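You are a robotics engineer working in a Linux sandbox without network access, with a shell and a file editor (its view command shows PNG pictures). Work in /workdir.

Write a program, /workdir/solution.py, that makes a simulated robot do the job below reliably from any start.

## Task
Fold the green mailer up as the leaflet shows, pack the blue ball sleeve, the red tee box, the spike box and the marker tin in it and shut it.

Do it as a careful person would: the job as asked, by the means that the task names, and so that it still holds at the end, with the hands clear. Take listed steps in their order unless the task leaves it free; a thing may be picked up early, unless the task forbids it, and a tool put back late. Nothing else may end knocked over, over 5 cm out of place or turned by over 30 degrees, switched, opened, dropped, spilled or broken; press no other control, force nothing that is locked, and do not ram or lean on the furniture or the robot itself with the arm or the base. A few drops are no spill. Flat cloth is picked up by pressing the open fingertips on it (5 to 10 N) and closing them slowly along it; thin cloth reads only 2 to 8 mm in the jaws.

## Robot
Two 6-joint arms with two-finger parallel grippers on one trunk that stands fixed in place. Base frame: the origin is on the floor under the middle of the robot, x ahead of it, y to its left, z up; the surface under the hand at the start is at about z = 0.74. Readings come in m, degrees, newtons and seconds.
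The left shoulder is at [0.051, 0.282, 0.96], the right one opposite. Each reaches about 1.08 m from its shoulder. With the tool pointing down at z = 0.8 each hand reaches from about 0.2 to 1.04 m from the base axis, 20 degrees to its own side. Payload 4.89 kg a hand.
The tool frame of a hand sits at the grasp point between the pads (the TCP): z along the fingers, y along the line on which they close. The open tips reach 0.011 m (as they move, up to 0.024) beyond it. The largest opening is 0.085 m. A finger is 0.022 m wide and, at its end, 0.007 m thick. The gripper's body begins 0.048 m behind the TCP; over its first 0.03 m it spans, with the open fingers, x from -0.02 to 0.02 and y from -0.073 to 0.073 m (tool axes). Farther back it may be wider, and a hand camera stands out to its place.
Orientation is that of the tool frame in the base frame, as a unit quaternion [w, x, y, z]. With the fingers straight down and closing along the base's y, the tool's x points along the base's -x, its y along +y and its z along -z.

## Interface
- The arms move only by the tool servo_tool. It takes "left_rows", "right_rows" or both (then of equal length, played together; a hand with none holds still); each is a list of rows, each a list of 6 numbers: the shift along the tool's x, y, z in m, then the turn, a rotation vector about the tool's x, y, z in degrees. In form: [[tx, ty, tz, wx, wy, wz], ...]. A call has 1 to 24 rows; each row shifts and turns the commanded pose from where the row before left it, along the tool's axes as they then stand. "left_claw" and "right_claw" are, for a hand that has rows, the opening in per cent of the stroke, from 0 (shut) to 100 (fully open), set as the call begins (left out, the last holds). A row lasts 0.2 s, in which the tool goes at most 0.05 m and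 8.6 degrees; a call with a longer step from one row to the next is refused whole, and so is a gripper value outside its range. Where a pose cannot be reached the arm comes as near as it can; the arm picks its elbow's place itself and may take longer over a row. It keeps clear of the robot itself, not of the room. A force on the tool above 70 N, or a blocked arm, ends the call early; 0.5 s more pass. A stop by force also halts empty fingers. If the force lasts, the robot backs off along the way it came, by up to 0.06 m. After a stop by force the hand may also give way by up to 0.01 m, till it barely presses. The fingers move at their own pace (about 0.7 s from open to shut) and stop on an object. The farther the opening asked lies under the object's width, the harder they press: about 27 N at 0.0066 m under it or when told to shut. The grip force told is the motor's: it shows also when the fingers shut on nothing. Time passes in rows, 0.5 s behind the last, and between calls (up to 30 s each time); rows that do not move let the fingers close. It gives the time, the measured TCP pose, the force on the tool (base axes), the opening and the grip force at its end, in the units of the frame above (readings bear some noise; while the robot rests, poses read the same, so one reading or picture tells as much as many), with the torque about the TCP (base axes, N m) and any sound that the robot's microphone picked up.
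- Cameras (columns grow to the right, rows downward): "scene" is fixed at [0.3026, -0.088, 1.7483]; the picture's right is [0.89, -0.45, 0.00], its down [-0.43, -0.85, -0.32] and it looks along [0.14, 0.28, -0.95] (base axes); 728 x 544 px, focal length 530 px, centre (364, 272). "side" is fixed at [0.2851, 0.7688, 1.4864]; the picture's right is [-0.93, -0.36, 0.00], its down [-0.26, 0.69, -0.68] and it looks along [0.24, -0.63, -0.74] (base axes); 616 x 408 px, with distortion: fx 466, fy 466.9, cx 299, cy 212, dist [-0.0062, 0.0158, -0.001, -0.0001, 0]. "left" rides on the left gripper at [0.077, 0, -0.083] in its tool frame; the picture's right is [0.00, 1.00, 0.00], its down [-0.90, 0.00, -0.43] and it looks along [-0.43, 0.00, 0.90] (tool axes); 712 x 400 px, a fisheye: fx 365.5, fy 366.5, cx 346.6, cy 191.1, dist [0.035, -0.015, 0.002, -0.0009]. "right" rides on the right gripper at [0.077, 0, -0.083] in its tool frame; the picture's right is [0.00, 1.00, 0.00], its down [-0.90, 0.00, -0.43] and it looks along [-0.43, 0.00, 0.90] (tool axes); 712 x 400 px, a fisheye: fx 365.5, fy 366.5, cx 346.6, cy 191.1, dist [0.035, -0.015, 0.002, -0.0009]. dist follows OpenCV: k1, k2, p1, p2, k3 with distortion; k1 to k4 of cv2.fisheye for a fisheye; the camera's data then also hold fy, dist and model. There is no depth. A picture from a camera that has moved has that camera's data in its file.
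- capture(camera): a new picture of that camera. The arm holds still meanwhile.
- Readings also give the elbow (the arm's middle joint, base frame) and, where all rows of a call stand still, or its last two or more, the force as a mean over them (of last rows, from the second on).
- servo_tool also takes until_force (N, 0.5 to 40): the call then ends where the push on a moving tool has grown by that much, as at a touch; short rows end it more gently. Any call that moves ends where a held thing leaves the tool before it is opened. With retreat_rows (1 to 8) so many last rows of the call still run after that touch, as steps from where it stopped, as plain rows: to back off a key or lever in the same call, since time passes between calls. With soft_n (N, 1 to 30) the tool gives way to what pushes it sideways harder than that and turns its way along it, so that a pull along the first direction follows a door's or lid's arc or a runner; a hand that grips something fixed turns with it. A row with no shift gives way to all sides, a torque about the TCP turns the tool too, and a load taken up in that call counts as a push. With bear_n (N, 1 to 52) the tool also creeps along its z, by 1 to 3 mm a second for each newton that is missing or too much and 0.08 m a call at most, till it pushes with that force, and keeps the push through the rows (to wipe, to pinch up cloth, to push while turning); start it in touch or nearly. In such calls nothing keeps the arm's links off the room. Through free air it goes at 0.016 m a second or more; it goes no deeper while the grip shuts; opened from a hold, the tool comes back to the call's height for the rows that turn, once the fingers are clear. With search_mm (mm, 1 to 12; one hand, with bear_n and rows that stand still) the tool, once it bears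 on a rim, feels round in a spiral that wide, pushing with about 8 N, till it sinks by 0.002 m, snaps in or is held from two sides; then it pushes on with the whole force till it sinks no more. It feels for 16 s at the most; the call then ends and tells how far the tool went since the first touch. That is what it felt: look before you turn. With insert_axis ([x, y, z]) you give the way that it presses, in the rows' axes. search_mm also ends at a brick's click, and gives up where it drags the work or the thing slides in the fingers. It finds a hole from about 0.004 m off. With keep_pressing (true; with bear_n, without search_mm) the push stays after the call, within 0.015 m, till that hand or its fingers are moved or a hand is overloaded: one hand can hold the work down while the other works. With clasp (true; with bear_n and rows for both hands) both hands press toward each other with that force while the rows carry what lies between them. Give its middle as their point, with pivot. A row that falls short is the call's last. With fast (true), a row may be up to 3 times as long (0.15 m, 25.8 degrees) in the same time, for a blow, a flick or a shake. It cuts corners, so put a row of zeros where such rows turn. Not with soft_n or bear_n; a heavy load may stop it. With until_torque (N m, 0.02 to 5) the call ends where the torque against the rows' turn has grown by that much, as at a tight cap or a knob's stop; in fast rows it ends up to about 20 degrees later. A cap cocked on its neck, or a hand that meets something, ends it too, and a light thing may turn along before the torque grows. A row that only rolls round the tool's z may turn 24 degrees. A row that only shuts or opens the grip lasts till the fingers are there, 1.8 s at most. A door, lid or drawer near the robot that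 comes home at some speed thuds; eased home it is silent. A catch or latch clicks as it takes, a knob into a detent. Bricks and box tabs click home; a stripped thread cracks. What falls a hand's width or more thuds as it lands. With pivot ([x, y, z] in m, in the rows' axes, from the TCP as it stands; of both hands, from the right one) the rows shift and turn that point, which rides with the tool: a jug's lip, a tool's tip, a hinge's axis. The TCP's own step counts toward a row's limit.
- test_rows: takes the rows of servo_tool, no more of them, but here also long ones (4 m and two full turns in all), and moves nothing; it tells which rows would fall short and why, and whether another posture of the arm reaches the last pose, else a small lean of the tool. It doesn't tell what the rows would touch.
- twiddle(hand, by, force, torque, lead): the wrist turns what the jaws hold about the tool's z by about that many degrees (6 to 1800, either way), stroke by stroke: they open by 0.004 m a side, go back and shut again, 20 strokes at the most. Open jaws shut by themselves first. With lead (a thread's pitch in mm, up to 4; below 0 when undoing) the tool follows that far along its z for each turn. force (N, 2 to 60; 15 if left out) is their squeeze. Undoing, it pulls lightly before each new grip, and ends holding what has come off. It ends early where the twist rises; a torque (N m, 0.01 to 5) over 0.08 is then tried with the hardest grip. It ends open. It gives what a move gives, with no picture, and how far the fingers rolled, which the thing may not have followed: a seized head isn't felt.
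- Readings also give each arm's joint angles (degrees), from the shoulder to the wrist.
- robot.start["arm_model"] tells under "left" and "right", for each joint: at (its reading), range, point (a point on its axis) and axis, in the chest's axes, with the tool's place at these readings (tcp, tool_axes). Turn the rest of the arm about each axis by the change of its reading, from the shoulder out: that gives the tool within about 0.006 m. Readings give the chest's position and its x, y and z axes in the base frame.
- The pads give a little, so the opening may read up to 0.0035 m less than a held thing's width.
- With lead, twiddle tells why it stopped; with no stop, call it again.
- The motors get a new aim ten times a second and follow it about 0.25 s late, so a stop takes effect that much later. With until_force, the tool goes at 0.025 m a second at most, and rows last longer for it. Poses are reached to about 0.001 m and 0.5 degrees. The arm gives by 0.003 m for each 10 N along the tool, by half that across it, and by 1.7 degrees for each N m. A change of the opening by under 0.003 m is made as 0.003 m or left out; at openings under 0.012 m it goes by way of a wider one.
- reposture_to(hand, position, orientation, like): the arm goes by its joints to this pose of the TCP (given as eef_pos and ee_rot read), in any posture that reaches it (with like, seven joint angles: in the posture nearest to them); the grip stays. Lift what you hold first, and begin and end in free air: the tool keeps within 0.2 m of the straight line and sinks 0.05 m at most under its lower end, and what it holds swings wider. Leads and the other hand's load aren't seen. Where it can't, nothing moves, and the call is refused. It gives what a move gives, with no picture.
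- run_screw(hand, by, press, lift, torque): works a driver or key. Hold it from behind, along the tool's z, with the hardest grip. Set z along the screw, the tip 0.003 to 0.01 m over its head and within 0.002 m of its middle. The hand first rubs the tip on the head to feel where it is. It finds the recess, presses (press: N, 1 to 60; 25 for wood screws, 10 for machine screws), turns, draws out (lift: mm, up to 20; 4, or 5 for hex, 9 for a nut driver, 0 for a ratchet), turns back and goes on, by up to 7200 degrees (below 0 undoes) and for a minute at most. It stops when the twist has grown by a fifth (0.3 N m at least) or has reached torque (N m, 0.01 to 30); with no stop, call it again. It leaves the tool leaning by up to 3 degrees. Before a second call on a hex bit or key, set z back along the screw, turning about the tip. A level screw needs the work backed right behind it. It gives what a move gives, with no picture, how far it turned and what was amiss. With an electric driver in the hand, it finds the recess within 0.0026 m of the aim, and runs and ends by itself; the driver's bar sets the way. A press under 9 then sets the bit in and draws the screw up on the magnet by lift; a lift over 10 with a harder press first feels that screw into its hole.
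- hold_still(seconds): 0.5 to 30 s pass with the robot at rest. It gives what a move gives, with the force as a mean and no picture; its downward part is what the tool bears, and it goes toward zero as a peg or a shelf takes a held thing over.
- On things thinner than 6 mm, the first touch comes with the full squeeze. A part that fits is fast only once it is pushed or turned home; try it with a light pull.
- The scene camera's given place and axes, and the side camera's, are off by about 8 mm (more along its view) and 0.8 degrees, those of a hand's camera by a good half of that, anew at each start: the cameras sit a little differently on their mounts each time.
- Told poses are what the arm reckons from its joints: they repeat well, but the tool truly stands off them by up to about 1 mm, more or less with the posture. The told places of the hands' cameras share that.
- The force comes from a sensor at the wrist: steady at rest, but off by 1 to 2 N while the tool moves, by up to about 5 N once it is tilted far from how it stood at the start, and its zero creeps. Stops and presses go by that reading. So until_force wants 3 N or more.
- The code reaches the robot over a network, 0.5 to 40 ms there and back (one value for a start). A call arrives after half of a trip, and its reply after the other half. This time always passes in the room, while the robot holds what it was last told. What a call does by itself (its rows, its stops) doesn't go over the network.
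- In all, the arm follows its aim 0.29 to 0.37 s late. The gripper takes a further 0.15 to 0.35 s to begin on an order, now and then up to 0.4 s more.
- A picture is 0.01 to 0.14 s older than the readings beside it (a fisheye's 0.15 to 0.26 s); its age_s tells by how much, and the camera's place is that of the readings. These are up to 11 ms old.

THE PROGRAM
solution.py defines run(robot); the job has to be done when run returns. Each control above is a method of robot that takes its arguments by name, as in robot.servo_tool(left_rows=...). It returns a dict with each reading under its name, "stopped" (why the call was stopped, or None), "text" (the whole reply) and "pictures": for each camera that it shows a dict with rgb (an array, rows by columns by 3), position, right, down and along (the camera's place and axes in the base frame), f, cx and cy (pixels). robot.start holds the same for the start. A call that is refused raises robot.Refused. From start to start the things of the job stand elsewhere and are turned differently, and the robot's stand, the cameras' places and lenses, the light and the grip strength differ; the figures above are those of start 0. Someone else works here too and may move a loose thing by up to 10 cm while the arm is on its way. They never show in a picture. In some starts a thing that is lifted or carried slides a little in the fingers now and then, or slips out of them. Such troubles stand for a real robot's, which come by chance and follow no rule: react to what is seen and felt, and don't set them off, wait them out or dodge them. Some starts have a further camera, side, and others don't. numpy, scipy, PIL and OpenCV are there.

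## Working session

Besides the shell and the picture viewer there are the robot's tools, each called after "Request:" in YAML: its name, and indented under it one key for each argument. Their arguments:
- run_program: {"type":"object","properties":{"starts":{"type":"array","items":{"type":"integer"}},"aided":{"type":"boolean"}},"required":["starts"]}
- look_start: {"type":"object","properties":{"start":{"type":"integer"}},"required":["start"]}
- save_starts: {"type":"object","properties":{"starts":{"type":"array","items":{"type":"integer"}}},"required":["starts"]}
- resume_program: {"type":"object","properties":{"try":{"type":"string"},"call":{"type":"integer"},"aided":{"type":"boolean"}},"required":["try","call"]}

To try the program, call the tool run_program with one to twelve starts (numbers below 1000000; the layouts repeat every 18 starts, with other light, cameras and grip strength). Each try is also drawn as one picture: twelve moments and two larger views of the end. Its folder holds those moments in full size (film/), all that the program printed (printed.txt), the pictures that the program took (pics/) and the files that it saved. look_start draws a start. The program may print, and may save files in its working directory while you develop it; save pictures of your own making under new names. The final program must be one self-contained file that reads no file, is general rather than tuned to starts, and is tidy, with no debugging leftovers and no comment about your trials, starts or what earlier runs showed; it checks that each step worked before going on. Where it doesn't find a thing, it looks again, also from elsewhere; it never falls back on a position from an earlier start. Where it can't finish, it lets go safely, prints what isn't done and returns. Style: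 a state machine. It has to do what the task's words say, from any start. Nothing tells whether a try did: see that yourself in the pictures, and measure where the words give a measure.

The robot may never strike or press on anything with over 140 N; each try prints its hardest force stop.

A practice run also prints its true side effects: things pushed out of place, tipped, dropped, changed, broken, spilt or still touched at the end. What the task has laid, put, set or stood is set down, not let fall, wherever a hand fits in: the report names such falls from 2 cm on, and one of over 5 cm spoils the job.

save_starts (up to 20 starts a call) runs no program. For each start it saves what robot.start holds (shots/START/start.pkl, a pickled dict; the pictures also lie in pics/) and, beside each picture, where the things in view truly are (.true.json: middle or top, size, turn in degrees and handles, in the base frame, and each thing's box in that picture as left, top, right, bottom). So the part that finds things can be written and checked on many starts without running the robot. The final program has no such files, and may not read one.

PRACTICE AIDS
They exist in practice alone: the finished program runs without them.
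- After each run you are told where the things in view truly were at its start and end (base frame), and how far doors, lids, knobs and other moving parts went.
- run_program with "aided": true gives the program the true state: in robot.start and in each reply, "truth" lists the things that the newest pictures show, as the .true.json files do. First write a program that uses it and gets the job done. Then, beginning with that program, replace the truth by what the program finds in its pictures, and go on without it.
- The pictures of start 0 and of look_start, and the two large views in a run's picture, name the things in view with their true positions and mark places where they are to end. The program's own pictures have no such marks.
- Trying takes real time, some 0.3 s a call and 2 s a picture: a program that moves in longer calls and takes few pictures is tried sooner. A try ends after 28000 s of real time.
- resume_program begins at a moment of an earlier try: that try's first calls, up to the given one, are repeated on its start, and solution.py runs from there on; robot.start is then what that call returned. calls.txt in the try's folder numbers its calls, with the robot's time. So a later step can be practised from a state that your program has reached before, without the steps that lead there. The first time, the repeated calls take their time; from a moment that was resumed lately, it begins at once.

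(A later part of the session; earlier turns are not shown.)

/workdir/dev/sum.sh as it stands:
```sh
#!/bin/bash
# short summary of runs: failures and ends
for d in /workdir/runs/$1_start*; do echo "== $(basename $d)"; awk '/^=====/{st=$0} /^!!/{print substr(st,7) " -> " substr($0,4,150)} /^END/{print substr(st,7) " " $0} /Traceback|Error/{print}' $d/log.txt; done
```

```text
truly, parts that move: green mailer left lid wing turns from 90 (shut) to 0 (open) degrees: 0 at the start, 0 to 156.1 on the way, 92.6 at the end; green mailer left back ear turns from 90 (shut) to 0 (open) degrees: 0 at the start, -13.8 to 152.7 on the way, 89.5 at the end; green mailer lid turns from 90 (shut) to 0 (open) degrees: -0 at the start, -46 to 91.4 on the way, 91.4 at the end; green mailer tuck flap turns from 90 (shut) to 0 (open) degrees: -0 at the start, -38.1 to 120.1 on the way, 88.2 at the end; green mailer back wall turns from 90 (shut) to 0 (open) degrees: -0 at the start, -0 to 148.9 on the way, 91 at the end; green mailer left wall top turns from 90 (shut) to 0 (open) degrees: 0 at the start, -0.5 to 88.2 on the way, 81.3 at the end; green mailer left outer wall turns from 90 (shut) to 0 (open) degrees: -0 at the start, -0 to 90.4 on the way, 89.6 at the end; green mailer left inner wall turns from 90 (shut) to 0 (open) degrees: 0 at the start, -0.1 to 109.7 on the way, 98 at the end
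crease the back: the edge slips off the fingers
crease the back: the edge slips off the fingers
The mailer is folded, packed and shut.

start 111: the program ran to its end; ended at 774 s after 501 calls; force stops 0; side effects: none; picture: runs/061_start111/film.png
truly, at the start (base frame, m): green mailer middle [0.351, 0.211, 0.741], turned -108.0 degrees; blue ball sleeve middle [0.539, -0.109, 0.772], turned -82.0 degrees; green mailer inside top [0.355, 0.209, 0.743], turned -108.0 degrees; red tee box middle [0.462, -0.12, 0.76], turned -82.0 degrees; spike box middle [0.38, -0.085, 0.762], turned -82.0 degrees; marker tin middle [0.392, -0.176, 0.759], turned -82.0 degrees; prize goods board middle [0.462, -0.12, 0.744], turned -82.0 degrees; green mailer left lid wing middle [0.556, 0.263, 0.741], turned to 0.0 degrees (shut 90.0, open 0.0); green mailer left back ear middle [0.474, 0.299, 0.741], turned to 0.0 degrees (shut 90.0, open 0.0); green mailer lid middle [0.52, 0.154, 0.741], turned to -0.0 degrees (shut 90.0, open 0.0); green mailer back wall middle [0.436, 0.182, 0.741], turned to -0.0 degrees (shut 90.0, open 0.0); green mailer tuck flap middle [0.601, 0.128, 0.741], turned to -0.0 degrees (shut 90.0, open 0.0); green mailer left outer wall middle [0.393, 0.338, 0.741], turned to -0.0 degrees (shut 90.0, open 0.0); green mailer left wall top middle [0.405, 0.373, 0.741], turned to 0.0 degrees (shut 90.0, open 0.0); green mailer left inner wall middle [0.416, 0.408, 0.741], turned to 0.0 degrees (shut 90.0, open 0.0); green mailer right lid wing middle [0.484, 0.046, 0.741], turned to 0.0 degrees (shut 90.0, open 0.0)
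truly, at the end (base frame, m): green mailer middle [0.481, 0.25, 0.741], turned -123.0 degrees; blue ball sleeve middle [0.506, 0.232, 0.766], turned -123.0 degrees; green mailer inside top [0.484, 0.248, 0.743], turned -123.0 degrees; red tee box middle [0.483, 0.288, 0.78], turned -123.0 degrees; spike box middle [0.487, 0.299, 0.756], turned -122.0 degrees; marker tin middle [0.448, 0.239, 0.753], turned -82.0 degrees; green mailer left wall top middle [0.534, 0.332, 0.809], turned to 81.1 degrees (shut 90.0, open 0.0); green mailer right wall top middle [0.428, 0.168, 0.809], turned to 85.6 degrees (shut 90.0, open 0.0); green mailer left outer wall middle [0.535, 0.335, 0.775], turned to 89.7 degrees (shut 90.0, open 0.0); green mailer right outer wall middle [0.426, 0.165, 0.775], turned to 89.6 degrees (shut 90.0, open 0.0); green mailer left lid wing middle [0.53, 0.323, 0.781], turned to 92.0 degrees (shut 90.0, open 0.0); green mailer left front ear middle [0.507, 0.349, 0.774], turned to 89.5 degrees (shut 90.0, open 0.0); green mailer left inner wall middle [0.532, 0.329, 0.777], turned to 98.2 degrees (shut 90.0, open 0.0); green mailer right front ear middle [0.401, 0.185, 0.774], turned to 89.5 degrees (shut 90.0, open 0.0); green mailer right lid wing middle [0.434, 0.175, 0.781], turned to 92.5 degrees (shut 90.0, open 0.0); green mailer right inner wall middle [0.43, 0.171, 0.776], turned to 93.7 degrees (shut 90.0, open 0.0)
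truly, parts that move: green mailer left lid wing turns from 90 (shut) to 0 (open) degrees: 0 at the start, 0 to 155.2 on the way, 92 at the end; green mailer left back ear turns from 90 (shut) to 0 (open) degrees: 0 at the start, -12.6 to 153.4 on the way, 89.5 at the end; green mailer lid turns from 90 (shut) to 0 (open) degrees: -0 at the start, -47.3 to 91.3 on the way, 91.3 at the end; green mailer back wall turns from 90 (shut) to 0 (open) degrees: -0 at the start, -0 to 148.1 on the way, 91.1 at the end; green mailer tuck flap turns from 90 (shut) to 0 (open) degrees: -0 at the start, -38.6 to 120 on the way, 88.3 at the end; green mailer left outer wall turns from 90 (shut) to 0 (open) degrees: -0 at the start, -0.5 to 90 on the way, 89.7 at the end; green mailer left wall top turns from 90 (shut) to 0 (open) degrees: 0 at the start, -0.5 to 90 on the way, 81.1 at the end; green mailer left inner wall turns from 90 (shut) to 0 (open) degrees: 0 at the start, -0.1 to 109.6 on the way, 98.2 at the end
lift the left wall: the fingers find no edge
ball sleeve: the grip slipped
The mailer is folded, packed and shut.

start 112: the program ran to its end; ended at 597 s after 405 calls; force stops 0; side effects: none; picture: runs/061_start112/film.png
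truly, at the start (base frame, m): green mailer middle [0.429, 0.252, 0.741], turned -90.0 degrees; blue ball sleeve middle [0.549, -0.045, 0.772], turned -19.0 degrees; green mailer inside top [0.433, 0.252, 0.743], turned -90.0 degrees; red tee box middle [0.524, -0.119, 0.76], turned -19.0 degrees; spike box middle [0.457, -0.177, 0.762], turned -19.0 degrees; marker tin middle [0.543, -0.206, 0.759], turned -19.0 degrees; mailer leaflet middle [0.863, 0.317, 0.873], turned -69.0 degrees; green mailer tuck flap middle [0.692, 0.253, 0.741], turned to -0.0 degrees (shut 90.0, open 0.0); green mailer left lid wing middle [0.607, 0.367, 0.741], turned to 0.0 degrees (shut 90.0, open 0.0); green mailer lid middle [0.607, 0.253, 0.741], turned to -0.0 degrees (shut 90.0, open 0.0); green mailer left back ear middle [0.517, 0.375, 0.741], turned to 0.0 degrees (shut 90.0, open 0.0); green mailer back wall middle [0.519, 0.253, 0.741], turned to -0.0 degrees (shut 90.0, open 0.0); green mailer right lid wing middle [0.608, 0.139, 0.741], turned to 0.0 degrees (shut 90.0, open 0.0); prize goods board middle [0.524, -0.119, 0.744], turned -19.0 degrees; green mailer right back ear middle [0.518, 0.13, 0.741], turned to 0.0 degrees (shut 90.0, open 0.0); green mailer left outer wall middle [0.428, 0.387, 0.741], turned to -0.0 degrees (shut 90.0, open 0.0)
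truly, at the end (base frame, m): green mailer middle [0.434, 0.222, 0.741], turned -127.0 degrees; blue ball sleeve middle [0.549, -0.045, 0.772], turned -19.0 degrees; green mailer inside top [0.437, 0.219, 0.743], turned -127.0 degrees; red tee box middle [0.524, -0.119, 0.76], turned -19.0 degrees; spike box middle [0.457, -0.177, 0.762], turned -19.0 degrees; marker tin middle [0.543, -0.206, 0.759], turned -19.0 degrees; green mailer right lid wing middle [0.411, 0.095, 0.863], turned to -0.1 degrees (shut 90.0, open 0.0); green mailer left lid wing middle [0.55, 0.277, 0.863], turned to 0.0 degrees (shut 90.0, open 0.0); green mailer left wall top middle [0.52, 0.335, 0.797], turned to 46.3 degrees (shut 90.0, open 0.0); green mailer left inner wall middle [0.501, 0.309, 0.81], turned to 65.3 degrees (shut 90.0, open 0.0); green mailer right wall top middle [0.375, 0.144, 0.809], turned to 82.2 degrees (shut 90.0, open 0.0); green mailer left outer wall middle [0.508, 0.319, 0.768], turned to 51.4 degrees (shut 90.0, open 0.0); green mailer right outer wall middle [0.373, 0.142, 0.775], turned to 89.6 degrees (shut 90.0, open 0.0); green mailer right front ear middle [0.349, 0.164, 0.774], turned to 89.5 degrees (shut 90.0, open 0.0); green mailer right inner wall middle [0.377, 0.147, 0.776], turned to 97.2 degrees (shut 90.0, open 0.0); green mailer left front ear middle [0.468, 0.319, 0.774], turned to 88.7 degrees (shut 90.0, open 0.0)
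truly, parts that move: green mailer tuck flap turns from 90 (shut) to 0 (open) degrees: -0 at the start, -38.4 to 3.1 on the way, 2.3 at the end; green mailer left lid wing turns from 90 (shut) to 0 (open) degrees: 0 at the start, 0 to 0.1 on the way, 0 at the end; green mailer lid turns from 90 (shut) to 0 (open) degrees: -0 at the start, -24.7 to 10.6 on the way, 1.1 at the end; green mailer left back ear turns from 90 (shut) to 0 (open) degrees: 0 at the start, -12.7 to 153.2 on the way, 88.8 at the end; green mailer back wall turns from 90 (shut) to 0 (open) degrees: -0 at the start, -0 to 148.3 on the way, 88.6 at the end; green mailer right lid wing turns from 90 (shut) to 0 (open) degrees: 0 at the start, -0.2 to 0.2 on the way, -0.1 at the end; green mailer right back ear turns from 90 (shut) to 0 (open) degrees: 0 at the start, -27.9 to 154.7 on the way, 89.5 at the end; green mailer left outer wall turns from 90 (shut) to 0 (open) degrees: -0 at the start, -0.4 to 90.4 on the way, 51.4 at the end
latch the left wall: it did not hold
latch the left wall: it did not hold
latch the left wall: it did not hold

start 113: the program ran to its end; ended at 679 s after 424 calls; force stops 0; side effects: none; picture: runs/061_start113/film.png
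truly, at the start (base frame, m): green mailer middle [0.448, 0.218, 0.741], turned -102.0 degrees; blue ball sleeve middle [0.356, -0.271, 0.772], turned 88.0 degrees; green mailer inside top [0.452, 0.217, 0.743], turned -102.0 degrees; red tee box middle [0.434, -0.274, 0.76], turned 88.0 degrees; spike box middle [0.509, -0.322, 0.762], turned 88.0 degrees; marker tin middle [0.513, -0.231, 0.759], turned 88.0 degrees; green mailer tuck flap middle [0.706, 0.165, 0.741], turned to -0.0 degrees (shut 90.0, open 0.0); green mailer left lid wing middle [0.646, 0.294, 0.741], turned to 0.0 degrees (shut 90.0, open 0.0); green mailer lid middle [0.623, 0.182, 0.741], turned to -0.0 degrees (shut 90.0, open 0.0); green mailer left back ear middle [0.56, 0.32, 0.741], turned to 0.0 degrees (shut 90.0, open 0.0); green mailer back wall middle [0.537, 0.2, 0.741], turned to -0.0 degrees (shut 90.0, open 0.0); prize goods board middle [0.434, -0.274, 0.744], turned 88.0 degrees; green mailer right lid wing middle [0.6, 0.07, 0.741], turned to 0.0 degrees (shut 90.0, open 0.0); green mailer right back ear middle [0.511, 0.08, 0.741], turned to 0.0 degrees (shut 90.0, open 0.0); green mailer left outer wall middle [0.475, 0.35, 0.741], turned to -0.0 degrees (shut 90.0, open 0.0); green mailer left wall top middle [0.483, 0.386, 0.741], turned to 0.0 degrees (shut 90.0, open 0.0)
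truly, at the end (base frame, m): green mailer middle [0.476, 0.216, 0.741], turned -107.0 degrees; blue ball sleeve middle [0.506, 0.206, 0.766], turned 73.0 degrees; green mailer inside top [0.48, 0.215, 0.743], turned -107.0 degrees; red tee box middle [0.475, 0.252, 0.78], turned 73.0 degrees; spike box middle [0.469, 0.266, 0.756], turned 74.0 degrees; marker tin middle [0.446, 0.198, 0.753], turned 88.0 degrees; green mailer left wall top middle [0.505, 0.31, 0.809], turned to 80.4 degrees (shut 90.0, open 0.0); green mailer right wall top middle [0.447, 0.123, 0.809], turned to 82.2 degrees (shut 90.0, open 0.0); green mailer left outer wall middle [0.506, 0.313, 0.775], turned to 89.7 degrees (shut 90.0, open 0.0); green mailer right outer wall middle [0.446, 0.12, 0.775], turned to 89.6 degrees (shut 90.0, open 0.0); green mailer left lid wing middle [0.504, 0.3, 0.781], turned to 92.4 degrees (shut 90.0, open 0.0); green mailer right front ear middle [0.417, 0.133, 0.774], turned to 89.5 degrees (shut 90.0, open 0.0); green mailer left inner wall middle [0.504, 0.306, 0.777], turned to 98.9 degrees (shut 90.0, open 0.0); green mailer left front ear middle [0.475, 0.319, 0.774], turned to 89.5 degrees (shut 90.0, open 0.0); green mailer right lid wing middle [0.451, 0.132, 0.781], turned to 92.5 degrees (shut 90.0, open 0.0); green mailer right inner wall middle [0.448, 0.127, 0.776], turned to 97.1 degrees (shut 90.0, open 0.0)
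truly, parts that move: green mailer tuck flap turns from 90 (shut) to 0 (open) degrees: -0 at the start, -38.4 to 120.8 on the way, 88.2 at the end; green mailer left lid wing turns from 90 (shut) to 0 (open) degrees: 0 at the start, 0 to 155.8 on the way, 92.4 at the end; green mailer lid turns from 90 (shut) to 0 (open) degrees: -0 at the start, -46 to 91.4 on the way, 91.4 at the end; green mailer left back ear turns from 90 (shut) to 0 (open) degrees: 0 at the start, -14.8 to 152.6 on the way, 89.5 at the end; green mailer back wall turns from 90 (shut) to 0 (open) degrees: -0 at the start, -0 to 149.4 on the way, 91 at the end; green mailer right lid wing turns from 90 (shut) to 0 (open) degrees: 0 at the start, -0.3 to 156 on the way, 92.5 at the end; green mailer right back ear turns from 90 (shut) to 0 (open) degrees: 0 at the start, -32.6 to 154.5 on the way, 89.5 at the end; green mailer left outer wall turns from 90 (shut) to 0 (open) degrees: -0 at the start, -0.3 to 90.4 on the way, 89.7 at the end
The mailer is folded, packed and shut.

start 115: the program ran to its end; ended at 755 s after 488 calls; force stops 0; side effects: none; picture: runs/061_start115/film.png
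truly, at the start (base frame, m): green mailer middle [0.51, 0.203, 0.741], turned -98.0 degrees; blue ball sleeve middle [0.462, -0.123, 0.772], turned 3.0 degrees; green mailer inside top [0.514, 0.202, 0.743], turned -98.0 degrees; red tee box middle [0.466, -0.2, 0.76], turned 3.0 degrees; spike box middle [0.424, -0.279, 0.762], turned 3.0 degrees; marker tin middle [0.515, -0.275, 0.759], turned 3.0 degrees; green mailer lid middle [0.686, 0.177, 0.741], turned to -0.0 degrees (shut 90.0, open 0.0); green mailer left lid wing middle [0.703, 0.29, 0.741], turned to 0.0 degrees (shut 90.0, open 0.0); green mailer back wall middle [0.599, 0.19, 0.741], turned to -0.0 degrees (shut 90.0, open 0.0); green mailer left back ear middle [0.616, 0.311, 0.741], turned to 0.0 degrees (shut 90.0, open 0.0); green mailer tuck flap middle [0.77, 0.164, 0.741], turned to -0.0 degrees (shut 90.0, open 0.0); green mailer right lid wing middle [0.67, 0.064, 0.741], turned to 0.0 degrees (shut 90.0, open 0.0); green mailer left outer wall middle [0.53, 0.336, 0.741], turned to -0.0 degrees (shut 90.0, open 0.0); green mailer right back ear middle [0.58, 0.069, 0.741], turned to 0.0 degrees (shut 90.0, open 0.0); green mailer left wall top middle [0.535, 0.372, 0.741], turned to 0.0 degrees (shut 90.0, open 0.0); green mailer left inner wall middle [0.54, 0.408, 0.741], turned to 0.0 degrees (shut 90.0, open 0.0)
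truly, at the end (base frame, m): green mailer middle [0.535, 0.224, 0.741], turned -108.0 degrees; blue ball sleeve middle [0.564, 0.212, 0.766], turned 72.0 degrees; green mailer inside top [0.539, 0.223, 0.743], turned -108.0 degrees; red tee box middle [0.528, 0.264, 0.78], turned 72.0 degrees; spike box middle [0.531, 0.272, 0.756], turned -107.0 degrees; marker tin middle [0.509, 0.205, 0.753], turned 5.0 degrees; green mailer left wall top middle [0.565, 0.317, 0.809], turned to 83.2 degrees (shut 90.0, open 0.0); green mailer right wall top middle [0.505, 0.131, 0.809], turned to 81.7 degrees (shut 90.0, open 0.0); green mailer left outer wall middle [0.566, 0.32, 0.775], turned to 89.6 degrees (shut 90.0, open 0.0); green mailer right outer wall middle [0.504, 0.128, 0.775], turned to 89.6 degrees (shut 90.0, open 0.0); green mailer left lid wing middle [0.563, 0.308, 0.781], turned to 92.3 degrees (shut 90.0, open 0.0); green mailer left front ear middle [0.535, 0.327, 0.774], turned to 89.5 degrees (shut 90.0, open 0.0); green mailer left inner wall middle [0.564, 0.314, 0.776], turned to 96.1 degrees (shut 90.0, open 0.0); green mailer right front ear middle [0.475, 0.141, 0.774], turned to 89.5 degrees (shut 90.0, open 0.0); green mailer right lid wing middle [0.509, 0.14, 0.781], turned to 92.5 degrees (shut 90.0, open 0.0); green mailer right inner wall middle [0.506, 0.135, 0.777], turned to 97.6 degrees (shut 90.0, open 0.0)
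truly, parts that move: green mailer lid turns from 90 (shut) to 0 (open) degrees: -0 at the start, -45.8 to 91.4 on the way, 91.4 at the end; green mailer left lid wing turns from 90 (shut) to 0 (open) degrees: 0 at the start, 0 to 155.6 on the way, 92.3 at the end; green mailer back wall turns from 90 (shut) to 0 (open) degrees: -0 at the start, -0 to 148.3 on the way, 91 at the end; green mailer left back ear turns from 90 (shut) to 0 (open) degrees: 0 at the start, -12.8 to 152.2 on the way, 89.5 at the end; green mailer tuck flap turns from 90 (shut) to 0 (open) degrees: -0 at the start, -37.9 to 117.6 on the way, 88.2 at the end; green mailer right lid wing turns from 90 (shut) to 0 (open) degrees: 0 at the start, 0 to 155.8 on the way, 92.5 at the end; green mailer left outer wall turns from 90 (shut) to 0 (open) degrees: -0 at the start, -0.6 to 90.3 on the way, 89.6 at the end; green mailer right back ear turns from 90 (shut) to 0 (open) degrees: 0 at the start, -28.1 to 155.3 on the way, 89.5 at the end
lift the left wall: the edge slips off the fingers
spike box: the fingers land on the spike box
The mailer is folded, packed and shut.

start 116: the program ran to its end; ended at 197 s after 142 calls; force stops 1, the hardest at 70 N; side effects: none; picture: runs/061_start116/film.png
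truly, at the start (base frame, m): green mailer middle [0.457, 0.269, 0.741], turned -91.0 degrees; blue ball sleeve middle [0.569, -0.134, 0.772], turned -97.0 degrees; green mailer inside top [0.461, 0.269, 0.743], turned -91.0 degrees; red tee box middle [0.491, -0.124, 0.76], turned -97.0 degrees; spike box middle [0.421, -0.07, 0.762], turned -97.0 degrees; marker tin middle [0.409, -0.16, 0.759], turned -97.0 degrees; green mailer left lid wing middle [0.637, 0.38, 0.741], turned to 0.0 degrees (shut 90.0, open 0.0); green mailer left back ear middle [0.547, 0.39, 0.741], turned to 0.0 degrees (shut 90.0, open 0.0); green mailer lid middle [0.635, 0.266, 0.741], turned to -0.0 degrees (shut 90.0, open 0.0); green mailer tuck flap middle [0.72, 0.265, 0.741], turned to -0.0 degrees (shut 90.0, open 0.0); mailer leaflet middle [0.884, 0.245, 0.873], turned -101.0 degrees; prize goods board middle [0.491, -0.124, 0.744], turned -97.0 degrees; green mailer back wall middle [0.547, 0.268, 0.741], turned to -0.0 degrees (shut 90.0, open 0.0); green mailer left wall top middle [0.46, 0.44, 0.741], turned to 0.0 degrees (shut 90.0, open 0.0); green mailer left inner wall middle [0.46, 0.477, 0.741], turned to 0.0 degrees (shut 90.0, open 0.0); green mailer left outer wall middle [0.459, 0.404, 0.741], turned to -0.0 degrees (shut 90.0, open 0.0)
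truly, at the end (base frame, m): green mailer middle [0.48, 0.255, 0.77], turned -133.0 degrees; blue ball sleeve middle [0.569, -0.134, 0.772], turned -97.0 degrees; green mailer inside top [0.483, 0.252, 0.769], turned -133.0 degrees; red tee box middle [0.491, -0.124, 0.76], turned -97.0 degrees; spike box middle [0.421, -0.07, 0.762], turned -97.0 degrees; marker tin middle [0.409, -0.16, 0.759], turned -97.0 degrees; green mailer left front ear middle [0.531, 0.374, 0.829], turned to -1.2 degrees (shut 90.0, open 0.0); green mailer right front ear middle [0.365, 0.194, 0.829], turned to -1.3 degrees (shut 90.0, open 0.0); green mailer right inner wall middle [0.339, 0.102, 0.77], turned to -0.1 degrees (shut 90.0, open 0.0); green mailer right wall top middle [0.364, 0.129, 0.77], turned to -0.1 degrees (shut 90.0, open 0.0); green mailer left inner wall middle [0.621, 0.407, 0.77], turned to -0.1 degrees (shut 90.0, open 0.0); green mailer left wall top middle [0.597, 0.38, 0.77], turned to -0.1 degrees (shut 90.0, open 0.0); green mailer right outer wall middle [0.389, 0.156, 0.77], turned to 0.1 degrees (shut 90.0, open 0.0); green mailer left outer wall middle [0.571, 0.353, 0.77], turned to 0.1 degrees (shut 90.0, open 0.0); green mailer right back ear middle [0.457, 0.109, 0.742], turned to 0.1 degrees (shut 90.0, open 0.0); green mailer front wall middle [0.449, 0.284, 0.83], turned to 71.5 degrees (shut 90.0, open 0.0)
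truly, parts that move: green mailer left lid wing turns from 90 (shut) to 0 (open) degrees: 0 at the start, 0 to 0.1 on the way, 0.1 at the end; green mailer left back ear turns from 90 (shut) to 0 (open) degrees: 0 at the start, 0 to 0.1 on the way, 0 at the end; green mailer lid turns from 90 (shut) to 0 (open) degrees: -0 at the start, -0.1 to 0.4 on the way, -0.1 at the end; green mailer tuck flap turns from 90 (shut) to 0 (open) degrees: -0 at the start, -0 to -0 on the way, -0 at the end; green mailer back wall turns from 90 (shut) to 0 (open) degrees: -0 at the start, -0 to 68.4 on the way, 29.3 at the end; green mailer left wall top turns from 90 (shut) to 0 (open) degrees: 0 at the start, -0.1 to 0 on the way, -0.1 at the end; green mailer left inner wall turns from 90 (shut) to 0 (open) degrees: 0 at the start, -0.1 to 0 on the way, -0.1 at the end; green mailer left outer wall turns from 90 (shut) to 0 (open) degrees: -0 at the start, -0 to 1.7 on the way, 0.1 at the end
crease the back: the edge slips off the fingers
crease the back: the edge slips off the fingers
raise the front wall: stopped in row 2 (right hand): the force on the tool passed its limit at 70 N (the readings are from after the stop); the commanded pose is now the measured one

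start 117: the program ran to its end; ended at 502 s after 323 calls; force stops 0; side effects: none; picture: runs/061_start117/film.png
truly, at the start (base frame, m): green mailer middle [0.772, 0.101, 0.741], turned -166.0 degrees; blue ball sleeve middle [0.442, -0.01, 0.772], turned 36.0 degrees; green mailer inside top [0.773, 0.097, 0.743], turned -166.0 degrees; red tee box middle [0.488, -0.073, 0.76], turned 36.0 degrees; spike box middle [0.498, -0.161, 0.762], turned 36.0 degrees; marker tin middle [0.571, -0.107, 0.759], turned 36.0 degrees; green mailer right front ear middle [0.631, 0.156, 0.741], turned to -0.0 degrees (shut 90.0, open 0.0); green mailer right wall top middle [0.606, 0.058, 0.741], turned to 0.0 degrees (shut 90.0, open 0.0); green mailer right outer wall middle [0.641, 0.067, 0.741], turned to -0.0 degrees (shut 90.0, open 0.0); green mailer right inner wall middle [0.571, 0.049, 0.741], turned to 0.0 degrees (shut 90.0, open 0.0); green mailer front wall middle [0.749, 0.188, 0.741], turned to 0.0 degrees (shut 90.0, open 0.0); green mailer right back ear middle [0.675, -0.016, 0.741], turned to 0.0 degrees (shut 90.0, open 0.0); green mailer right lid wing middle [0.706, -0.101, 0.741], turned to 0.0 degrees (shut 90.0, open 0.0); green mailer tuck flap middle [0.837, -0.154, 0.741], turned to -0.0 degrees (shut 90.0, open 0.0); green mailer back wall middle [0.794, 0.013, 0.741], turned to -0.0 degrees (shut 90.0, open 0.0); prize goods board middle [0.488, -0.073, 0.744], turned 36.0 degrees
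truly, at the end (base frame, m): green mailer middle [0.697, 0.084, 0.741], turned -93.0 degrees; blue ball sleeve middle [0.441, -0.012, 0.772], turned 35.0 degrees; green mailer inside top [0.701, 0.084, 0.743], turned -93.0 degrees; red tee box middle [0.486, -0.075, 0.76], turned 35.0 degrees; spike box middle [0.494, -0.164, 0.762], turned 35.0 degrees; marker tin middle [0.568, -0.112, 0.759], turned 35.0 degrees; green mailer right lid wing middle [0.751, -0.033, 0.863], turned to 0.2 degrees (shut 90.0, open 0.0); green mailer left lid wing middle [0.761, 0.196, 0.863], turned to 0.9 degrees (shut 90.0, open 0.0); green mailer right wall top middle [0.693, -0.013, 0.809], turned to 82.9 degrees (shut 90.0, open 0.0); green mailer left inner wall middle [0.707, 0.292, 0.743], turned to 0.8 degrees (shut 90.0, open 0.0); green mailer right outer wall middle [0.692, -0.016, 0.775], turned to 89.6 degrees (shut 90.0, open 0.0); green mailer right front ear middle [0.66, -0.012, 0.774], turned to 89.5 degrees (shut 90.0, open 0.0); green mailer right inner wall middle [0.693, -0.009, 0.776], turned to 96.5 degrees (shut 90.0, open 0.0); green mailer left wall top middle [0.705, 0.256, 0.742], turned to 0.7 degrees (shut 90.0, open 0.0); green mailer left front ear middle [0.669, 0.18, 0.774], turned to 98.2 degrees (shut 90.0, open 0.0); green mailer right back ear middle [0.725, -0.015, 0.774], turned to 89.5 degrees (shut 90.0, open 0.0)
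truly, parts that move: green mailer right front ear turns from 90 (shut) to 0 (open) degrees: -0 at the start, -23.5 to 158.9 on the way, 89.5 at the end; green mailer right wall top turns from 90 (shut) to 0 (open) degrees: 0 at the start, -0.5 to 94.4 on the way, 82.9 at the end; green mailer right outer wall turns from 90 (shut) to 0 (open) degrees: -0 at the start, -0 to 90.3 on the way, 89.6 at the end; green mailer right inner wall turns from 90 (shut) to 0 (open) degrees: 0 at the start, -0.1 to 105.2 on the way, 96.5 at the end; green mailer front wall turns from 90 (shut) to 0 (open) degrees: 0 at the start, 0 to 146.5 on the way, 88.1 at the end; green mailer right back ear turns from 90 (shut) to 0 (open) degrees: 0 at the start, -9.7 to 153.4 on the way, 89.5 at the end; green mailer right lid wing turns from 90 (shut) to 0 (open) degrees: 0 at the start, 0 to 0.2 on the way, 0.2 at the end; green mailer tuck flap turns from 90 (shut) to 0 (open) degrees: -0 at the start, -38.2 to 3.1 on the way, 2.4 at the end
crease the back: the edge slips off the fingers
place the tray: a pose is out of reach
lift the left wall: the edge slips off the fingers

start 118: the program ran to its end; ended at 319 s after 201 calls; force stops 1, the hardest at 70 N; side effects: none; picture: runs/061_start118/film.png
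truly, at the start (base frame, m): green mailer middle [0.714, 0.184, 0.741], turned -117.0 degrees; blue ball sleeve middle [0.801, -0.135, 0.772], turned -75.0 degrees; green mailer inside top [0.717, 0.182, 0.743], turned -117.0 degrees; red tee box middle [0.726, -0.155, 0.76], turned -75.0 degrees; spike box middle [0.64, -0.131, 0.762], turned -75.0 degrees; marker tin middle [0.663, -0.219, 0.759], turned -75.0 degrees; prize goods board middle [0.726, -0.155, 0.744], turned -75.0 degrees; green mailer front wall middle [0.634, 0.225, 0.741], turned to 0.0 degrees (shut 90.0, open 0.0); green mailer right front ear middle [0.579, 0.115, 0.741], turned to -0.0 degrees (shut 90.0, open 0.0); green mailer right outer wall middle [0.653, 0.064, 0.741], turned to -0.0 degrees (shut 90.0, open 0.0); green mailer left front ear middle [0.69, 0.334, 0.741], turned to -0.0 degrees (shut 90.0, open 0.0); green mailer right inner wall middle [0.62, -0.001, 0.741], turned to 0.0 degrees (shut 90.0, open 0.0); green mailer back wall middle [0.794, 0.143, 0.741], turned to -0.0 degrees (shut 90.0, open 0.0); green mailer right wall top middle [0.636, 0.031, 0.741], turned to 0.0 degrees (shut 90.0, open 0.0); green mailer left outer wall middle [0.774, 0.304, 0.741], turned to -0.0 degrees (shut 90.0, open 0.0); green mailer right back ear middle [0.737, 0.035, 0.741], turned to 0.0 degrees (shut 90.0, open 0.0)
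truly, at the end (base frame, m): green mailer middle [0.662, 0.214, 0.741], turned -121.0 degrees; blue ball sleeve middle [0.801, -0.135, 0.772], turned -75.0 degrees; green mailer inside top [0.666, 0.212, 0.743], turned -121.0 degrees; red tee box middle [0.726, -0.155, 0.76], turned -75.0 degrees; spike box middle [0.64, -0.131, 0.762], turned -75.0 degrees; marker tin middle [0.663, -0.219, 0.759], turned -75.0 degrees; green mailer left lid wing middle [0.81, 0.257, 0.853], turned to 0.1 degrees (shut 90.0, open 0.0); green mailer right lid wing middle [0.691, 0.062, 0.854], turned to 0.2 degrees (shut 90.0, open 0.0); green mailer right front ear middle [0.541, 0.144, 0.772], turned to -0.3 degrees (shut 90.0, open 0.0); green mailer left inner wall middle [0.77, 0.391, 0.742], turned to -0.1 degrees (shut 90.0, open 0.0); green mailer left front ear middle [0.675, 0.319, 0.78], turned to 92.4 degrees (shut 90.0, open 0.0); green mailer right inner wall middle [0.554, 0.037, 0.742], turned to 0.3 degrees (shut 90.0, open 0.0); green mailer left wall top middle [0.751, 0.36, 0.742], turned to -0.0 degrees (shut 90.0, open 0.0); green mailer right wall top middle [0.573, 0.067, 0.742], turned to -0.3 degrees (shut 90.0, open 0.0); green mailer left back ear middle [0.75, 0.274, 0.78], turned to 90.1 degrees (shut 90.0, open 0.0); green mailer left outer wall middle [0.732, 0.329, 0.742], turned to 0.0 degrees (shut 90.0, open 0.0)
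truly, parts that move: green mailer front wall turns from 90 (shut) to 0 (open) degrees: 0 at the start, 0 to 134.6 on the way, 70.5 at the end; green mailer right front ear turns from 90 (shut) to 0 (open) degrees: -0 at the start, -0.5 to 0.1 on the way, -0.3 at the end; green mailer right outer wall turns from 90 (shut) to 0 (open) degrees: -0 at the start, -0 to 1.8 on the way, 0 at the end; green mailer left front ear turns from 90 (shut) to 0 (open) degrees: -0 at the start, -0.4 to 155.1 on the way, 92.4 at the end; green mailer right inner wall turns from 90 (shut) to 0 (open) degrees: 0 at the start, -0.1 to 0.6 on the way, 0.3 at the end; green mailer back wall turns from 90 (shut) to 0 (open) degrees: -0 at the start, -0 to 147.4 on the way, 71.1 at the end; green mailer right wall top turns from 90 (shut) to 0 (open) degrees: 0 at the start, -0.6 to 0 on the way, -0.3 at the end; green mailer left outer wall turns from 90 (shut) to 0 (open) degrees: -0 at the start, -0 to 1.5 on the way, 0 at the end
raise the front wall: stopped in row 2 (right hand): the force on the tool passed its limit at 70 N (the readings are from after the stop); the commanded pose is now the measured one
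raise the front wall: the mailer has been moved
raise the front wall: the mailer has been moved
```

```bash
cd /workdir; dev/sum.sh 061
```

```text
== 061_start108
crease the back #27 t29 -> crease the back: the edge slips off the fingers
push the sleeve back #344 t538 -> push the sleeve back: there is no room for the fingers beside a prize
RECOVER push the sleeve back -> while recovering: the mailer has been moved
place the tray #357 t554 -> place the tray: a pose is out of reach
place the tray #370 t565 END t565
== 061_start109
lift the right wall #160 t273 -> lift the right wall: the edge slips off the fingers
seat the lid #464 t726 -> The mailer is folded, packed and shut.
seat the lid #464 t726 END t740
== 061_start110
crease the back #27 t29 -> crease the back: the edge slips off the fingers
crease the back #57 t69 -> crease the back: the edge slips off the fingers
seat the lid #499 t783 -> The mailer is folded, packed and shut.
seat the lid #499 t783 END t797
== 061_start111
lift the left wall #233 t376 -> lift the left wall: the fingers find no edge
ball sleeve #331 t519 -> ball sleeve: the grip slipped
seat the lid #492 t760 -> The mailer is folded, packed and shut.
seat the lid #492 t760 END t774
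== 061_start112
latch the left wall #293 t444 -> latch the left wall: it did not hold
latch the left wall #332 t493 -> latch the left wall: it did not hold
latch the left wall #367 t543 -> latch the left wall: it did not hold
place the tray #405 t596 END t596
== 061_start113
seat the lid #415 t665 -> The mailer is folded, packed and shut.
seat the lid #415 t665 END t679
== 061_start115
lift the left wall #218 t357 -> lift the left wall: the edge slips off the fingers
spike box #342 t540 -> spike box: the fingers land on the spike box
seat the lid #479 t741 -> The mailer is folded, packed and shut.
seat the lid #479 t741 END t755
== 061_start116
crease the back #27 t29 -> crease the back: the edge slips off the fingers
crease the back #57 t69 -> crease the back: the edge slips off the fingers
raise the front wall #126 t172 -> raise the front wall: stopped in row 2 (right hand): the force on the tool passed its limit at 70 N (the readings are from after the stop); the comman
raise the back wall #142 t197 END t197
== 061_start117
crease the back #27 t31 -> crease the back: the edge slips off the fingers
place the tray #139 t204 -> place the tray: a pose is out of reach
lift the left wall #294 t465 -> lift the left wall: the edge slips off the fingers
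place the tray #323 t502 END t502
== 061_start118
raise the front wall #63 t88 -> raise the front wall: stopped in row 2 (right hand): the force on the tool passed its limit at 70 N (the readings are from after the stop); the comman
raise the front wall #123 t207 -> raise the front wall: the mailer has been moved
raise the front wall #175 t287 -> raise the front wall: the mailer has been moved
place the tray #201 t319 END t319
```

```bash
cd /workdir; for s in 108 110 116; do echo == $s; awk '/^===== crease the back/{n++} n==1' runs/061_start$s/log.txt | grep -E "nick|LOOK|press|!!" | head -14 | tail -11| cut -c1-140; done; echo OK113;  awk '/^===== crease the back/{n++} n==1' runs/061_start113/log.txt | grep -E "nick|LOOK|press|!!" | head -12 | cut -c1-140
```

```text
== 108
#36 t41 press R(19.9 94.2 5.9) F(4.7 -2.0 18.8) w0.0 | 0 1 2 y0 t0
#37 t42 press R(19.8 94.3 5.9) F(5.5 -2.5 21.3) w0.0 | 0 1 2 y0 t0
#38 t44 nick L(14.2 -143.2 6.3) F(0.5 -0.7 0.5) w58.4 | 0 1 2 y0 t0 (r20)
#39 t45 nick L(14.4 -133.1 3.0) F(0.9 -2.5 -0.1) w58.4 | 0 1 2 y0 t0 (r21)
#40 t46 nick L(13.8 -132.8 2.9) F(1.4 -6.7 0.1) w58.4 | 0 1 2 y0 t0 (r21)
#41 t47 nick L(14.1 -132.2 2.8) F(1.3 -8.0 0.7) w58.4 | 0 1 2 y0 t0 (r20)
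#42 t48 nick L(14.3 -128.0 15.1) F(1.2 -0.2 -0.6) w58.4 | -0 2 2 y0 t0 (r20)
#43 t50 nick L(14.4 -129.5 11.7) F(-0.0 -0.2 0.0) w58.4 | -0 2 2 y0 t0 (r20)
#44 t54 nick L(15.4 -113.2 72.7) F(0.2 -1.1 0.7) w58.4 | -0 2 2 y0 t0 (r21)
!! crease the back: the edge slips off the fingers
   LOOK v7 err (-0.6 -0.6 -0.1) seen 0.98
== 110
#35 t40 press R(20.0 93.9 6.5) F(6.1 -1.8 12.7) w0.0 | -0 2 2 y0 t0
#36 t42 press R(20.0 93.9 6.4) F(8.0 -2.3 20.4) w0.0 | -0 2 2 y0 t0
#37 t43 press R(20.0 94.0 6.4) F(8.4 -2.8 22.5) w0.0 | -0 2 2 y0 t0
#38 t44 nick L(14.8 -143.6 5.3) F(-0.1 -0.4 1.3) w58.0 | -0 2 2 y0 t0 (r24)
#39 t46 nick L(15.0 -133.4 2.6) F(-0.0 -1.3 -0.2) w58.0 | -0 2 2 y0 t0 (r24)
#40 t47 nick L(14.8 -133.0 2.2) F(1.1 -8.4 0.0) w58.0 | -0 2 2 y0 t0 (r24)
#41 t48 nick L(14.8 -128.8 13.9) F(-0.5 -0.0 0.4) w58.0 | -1 3 2 y0 t0 (r24)
#42 t50 nick L(14.6 -129.8 11.1) F(-0.2 -0.3 0.4) w58.0 | -1 3 2 y0 t0 (r23)
#43 t53 nick L(15.1 -114.0 72.6) F(0.2 -0.7 0.7) w58.0 | -1 3 2 y0 t0 (r24)
!! crease the back: the edge slips off the fingers
   LOOK v7 err (0.5 -1.0 0.1) seen 0.98
== 116
#35 t41 press R(19.3 95.0 6.1) F(1.6 -0.5 11.3) w0.0 | 2 1 2 y-0 t0
#36 t42 press R(19.4 95.1 5.9) F(4.0 -1.0 19.1) w0.0 | 2 1 2 y-0 t0
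#37 t43 press R(19.4 95.0 5.9) F(4.4 -1.4 21.4) w0.0 | 2 1 2 y-0 t0
#38 t44 nick L(14.2 -143.2 5.7) F(0.3 0.3 0.0) w58.4 | 2 1 2 y-0 t0 (r22)
#39 t46 nick L(14.3 -133.3 2.7) F(-0.2 -2.8 0.0) w58.4 | 1 2 2 y-0 t0 (r22)
#40 t47 nick L(14.4 -132.8 2.5) F(0.2 -6.9 -0.2) w58.4 | 1 2 2 y-0 t0 (r21)
#41 t48 nick L(14.1 -128.5 14.8) F(-0.1 -0.0 -0.6) w58.4 | 1 3 2 y-0 t0 (r21)
#42 t50 nick L(13.8 -130.7 11.1) F(0.2 0.5 -0.7) w58.4 | 1 3 2 y-0 t0 (r21)
#43 t53 nick L(14.8 -114.7 73.7) F(-0.3 0.9 -0.1) w58.4 | 1 3 2 y-0 t0 (r21)
!! crease the back: the edge slips off the fingers
   LOOK v7 err (-1.7 -1.0 0.0) seen 0.98
OK113
   LOOK v4 err (-1.0 0.2 0.1) seen 0.90
#22 t24 press R(20.6 93.9 11.2) F(-0.5 -0.0 0.2) w0.0 | 1 -1 1 y-1 t0
#23 t25 press R(20.3 94.1 5.7) F(1.9 -2.6 11.0) w0.0 | 1 -1 2 y-1 t0
#24 t26 press R(20.3 94.2 5.6) F(3.6 -4.5 19.2) w0.0 | 1 -1 2 y-1 t0
#25 t27 press R(20.3 94.2 5.6) F(3.9 -4.9 21.9) w0.0 | 1 -1 2 y-1 t0
#26 t29 nick L(14.4 -142.6 3.7) F(0.5 0.1 0.2) w57.6 | 1 -1 2 y-1 t0 (r23)
#27 t31 nick L(15.1 -134.4 1.1) F(1.6 -5.7 0.3) w57.9 | 1 0 2 y-1 t0 (r21)
#28 t32 nick L(15.1 -133.8 0.9) F(2.8 -6.9 1.5) w57.9 | 1 1 2 y-1 t0 (r20)
#29 t32 nick L(15.2 -133.7 0.9) F(0.7 -7.7 2.0) w57.9 | 1 1 2 y-1 t0 (r21)
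#30 t34 nick L(14.9 -132.4 12.2) F(1.0 -9.1 -0.5) w57.9 ba=3 | 0 2 5 y0 t3 (r20)
#31 t36 nick L(14.0 -133.2 8.9) F(0.1 -7.4 0.2) w57.6 | 0 2 4 y0 t3 (r20)
#32 t39 nick L(15.8 -117.4 71.1) F(1.7 -8.4 1.3) w57.9 ba=21 fr=8 | -0 6 22 y-1 t21 (r20)
```

```bash
cd /workdir; head -24 runs/061_start108/log.txt | cut -c1-150;  head -22 runs/061_start116/log.txt | cut -c1-150 | tail -16
```

```text
===== survey #0 t0
#1 t3 views_from L(-449.8 514.7 1070.6) F(1.1 -0.4 -0.5) w85.2 R(449.9 -445.2 1069.7) F(0.6 0.3 0.7) w85.2 | 405 245 741 y-118 t0
#6 t8 views_from L(205.7 -15.5 180.5) F(0.4 -0.7 0.4) w85.2 R(205.2 -15.2 180.2) F(0.0 0.6 0.8) w85.2 | -5 -35 1 y-28 t0
#11 t12 views_from L(139.5 -0.5 190.3) F(0.8 -0.1 -0.2) w85.2 R(140.4 -0.6 190.3) F(-0.1 0.4 0.3) w85.2 | -5 -35 1 y-28 t0
   CHART v3 err (-0.5 -0.4 -0.1) 
   mounts {'scene': '(-5.9 -3.8 6.6 -0.1 -0.0 -0.3)', 'left': '(-2.4 -1.3 -2.0 -0.4 -0.1 0.6)', 'right': '(0.1 -0.6 2.2 -0.3 0.1 0.3)'} [('board', 530
===== place the blank #15 t13
#16 t22 cage L(166.5 71.3 80.7) F(0.3 -0.7 0.3) w0.0 R(166.9 -71.2 80.2) F(0.1 1.1 0.7) w0.0 | 0 0 1 y-0 t0
   LOOK v4 err (-0.8 -0.7 -0.3) seen 0.95
#21 t25 cage L(160.7 65.1 1.7) F(1.1 -0.0 0.0) w0.0 R(161.7 -65.9 1.7) F(0.0 0.0 0.3) w0.0 | 0 1 2 y0 t0
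   CARRY to 462 243 -118 far -1
#22 t26 carry L(160.7 64.8 1.7) F(0.9 -0.7 1.0) w0.0 R(161.9 -65.1 2.1) F(0.3 0.4 0.2) w0.0 | 1 -3 2 y0 t0
#23 t28 cage L(166.8 71.4 80.3) F(0.6 -0.4 0.3) w0.0 R(167.1 -71.8 79.8) F(-0.1 0.5 -0.5) w0.0 | 0 -2 2 y0 t0
   LOOK v5 err (-0.8 -0.6 -0.3) seen 0.95
===== crease the back #27 t29
#28 t35 crease_back R(20.5 93.8 100.5) F(0.1 0.5 0.7) w0.0 L(14.8 -142.8 71.1) F(0.9 0.1 -0.3) w0.0 | 1 1 2 y0 t0
   LOOK v6 err (-0.4 -1.3 -0.0) seen 0.97
#33 t38 hold R(20.3 93.9 100.7) F(-0.3 0.3 0.6) w0.0 | 0 1 2 y0 t0
#34 t39 press R(20.2 93.8 11.7) F(-0.8 0.5 0.7) w0.0 | 0 1 2 y0 t0
#35 t40 press R(19.9 94.2 6.1) F(2.6 -0.8 10.5) w0.0 | 0 1 2 y0 t0
#36 t41 press R(19.9 94.2 5.9) F(4.7 -2.0 18.8) w0.0 | 0 1 2 y0 t0
#37 t42 press R(19.8 94.3 5.9) F(5.5 -2.5 21.3) w0.0 | 0 1 2 y0 t0
#38 t44 nick L(14.2 -143.2 6.3) F(0.5 -0.7 0.5) w58.4 | 0 1 2 y0 t0 (r20)
#39 t45 nick L(14.4 -133.1 3.0) F(0.9 -2.5 -0.1) w58.4 | 0 1 2 y0 t0 (r21)
===== place the blank #15 t13
#16 t21 cage L(166.9 71.4 80.2) F(0.3 -0.0 0.0) w0.0 R(167.5 -70.7 80.4) F(-0.4 -0.0 0.0) w0.0 | 2 0 1 y-0 t0
   LOOK v4 err (-1.6 -0.3 -0.2) seen 0.94
#21 t24 cage L(161.4 65.5 1.2) F(0.2 0.1 -0.4) w0.0 R(161.2 -65.0 1.6) F(0.1 -0.3 -0.2) w0.0 | 1 0 1 y0 t0
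   CARRY to 459 267 -127 far -1
#22 t27 carry L(161.0 66.0 1.2) F(-0.2 -0.1 0.0) w0.0 R(160.7 -65.4 1.8) F(0.0 0.1 0.2) w0.0 | 0 0 1 y-0 t0
#23 t28 cage L(166.8 71.3 79.5) F(0.1 0.1 -0.1) w0.0 R(166.5 -71.4 80.1) F(0.0 -0.2 0.0) w0.0 | 0 0 2 y-0 t0
   LOOK v5 err (-1.5 -0.8 -0.2) seen 0.92
===== crease the back #27 t29
#28 t36 crease_back R(19.4 94.3 100.5) F(-0.5 -0.4 0.7) w0.0 L(15.5 -142.4 71.0) F(0.5 0.5 -0.5) w0.0 | 2 1 2 y-0 t0
   LOOK v6 err (-1.6 -1.4 -0.1) seen 0.98
#33 t38 hold R(19.6 94.9 100.3) F(-0.5 -0.1 0.7) w0.0 | 2 1 2 y-0 t0
#34 t39 press R(19.4 94.8 12.2) F(-0.9 -0.1 1.1) w0.0 | 2 1 2 y-0 t0
#35 t41 press R(19.3 95.0 6.1) F(1.6 -0.5 11.3) w0.0 | 2 1 2 y-0 t0
#36 t42 press R(19.4 95.1 5.9) F(4.0 -1.0 19.1) w0.0 | 2 1 2 y-0 t0
#37 t43 press R(19.4 95.0 5.9) F(4.4 -1.4 21.4) w0.0 | 2 1 2 y-0 t0
```

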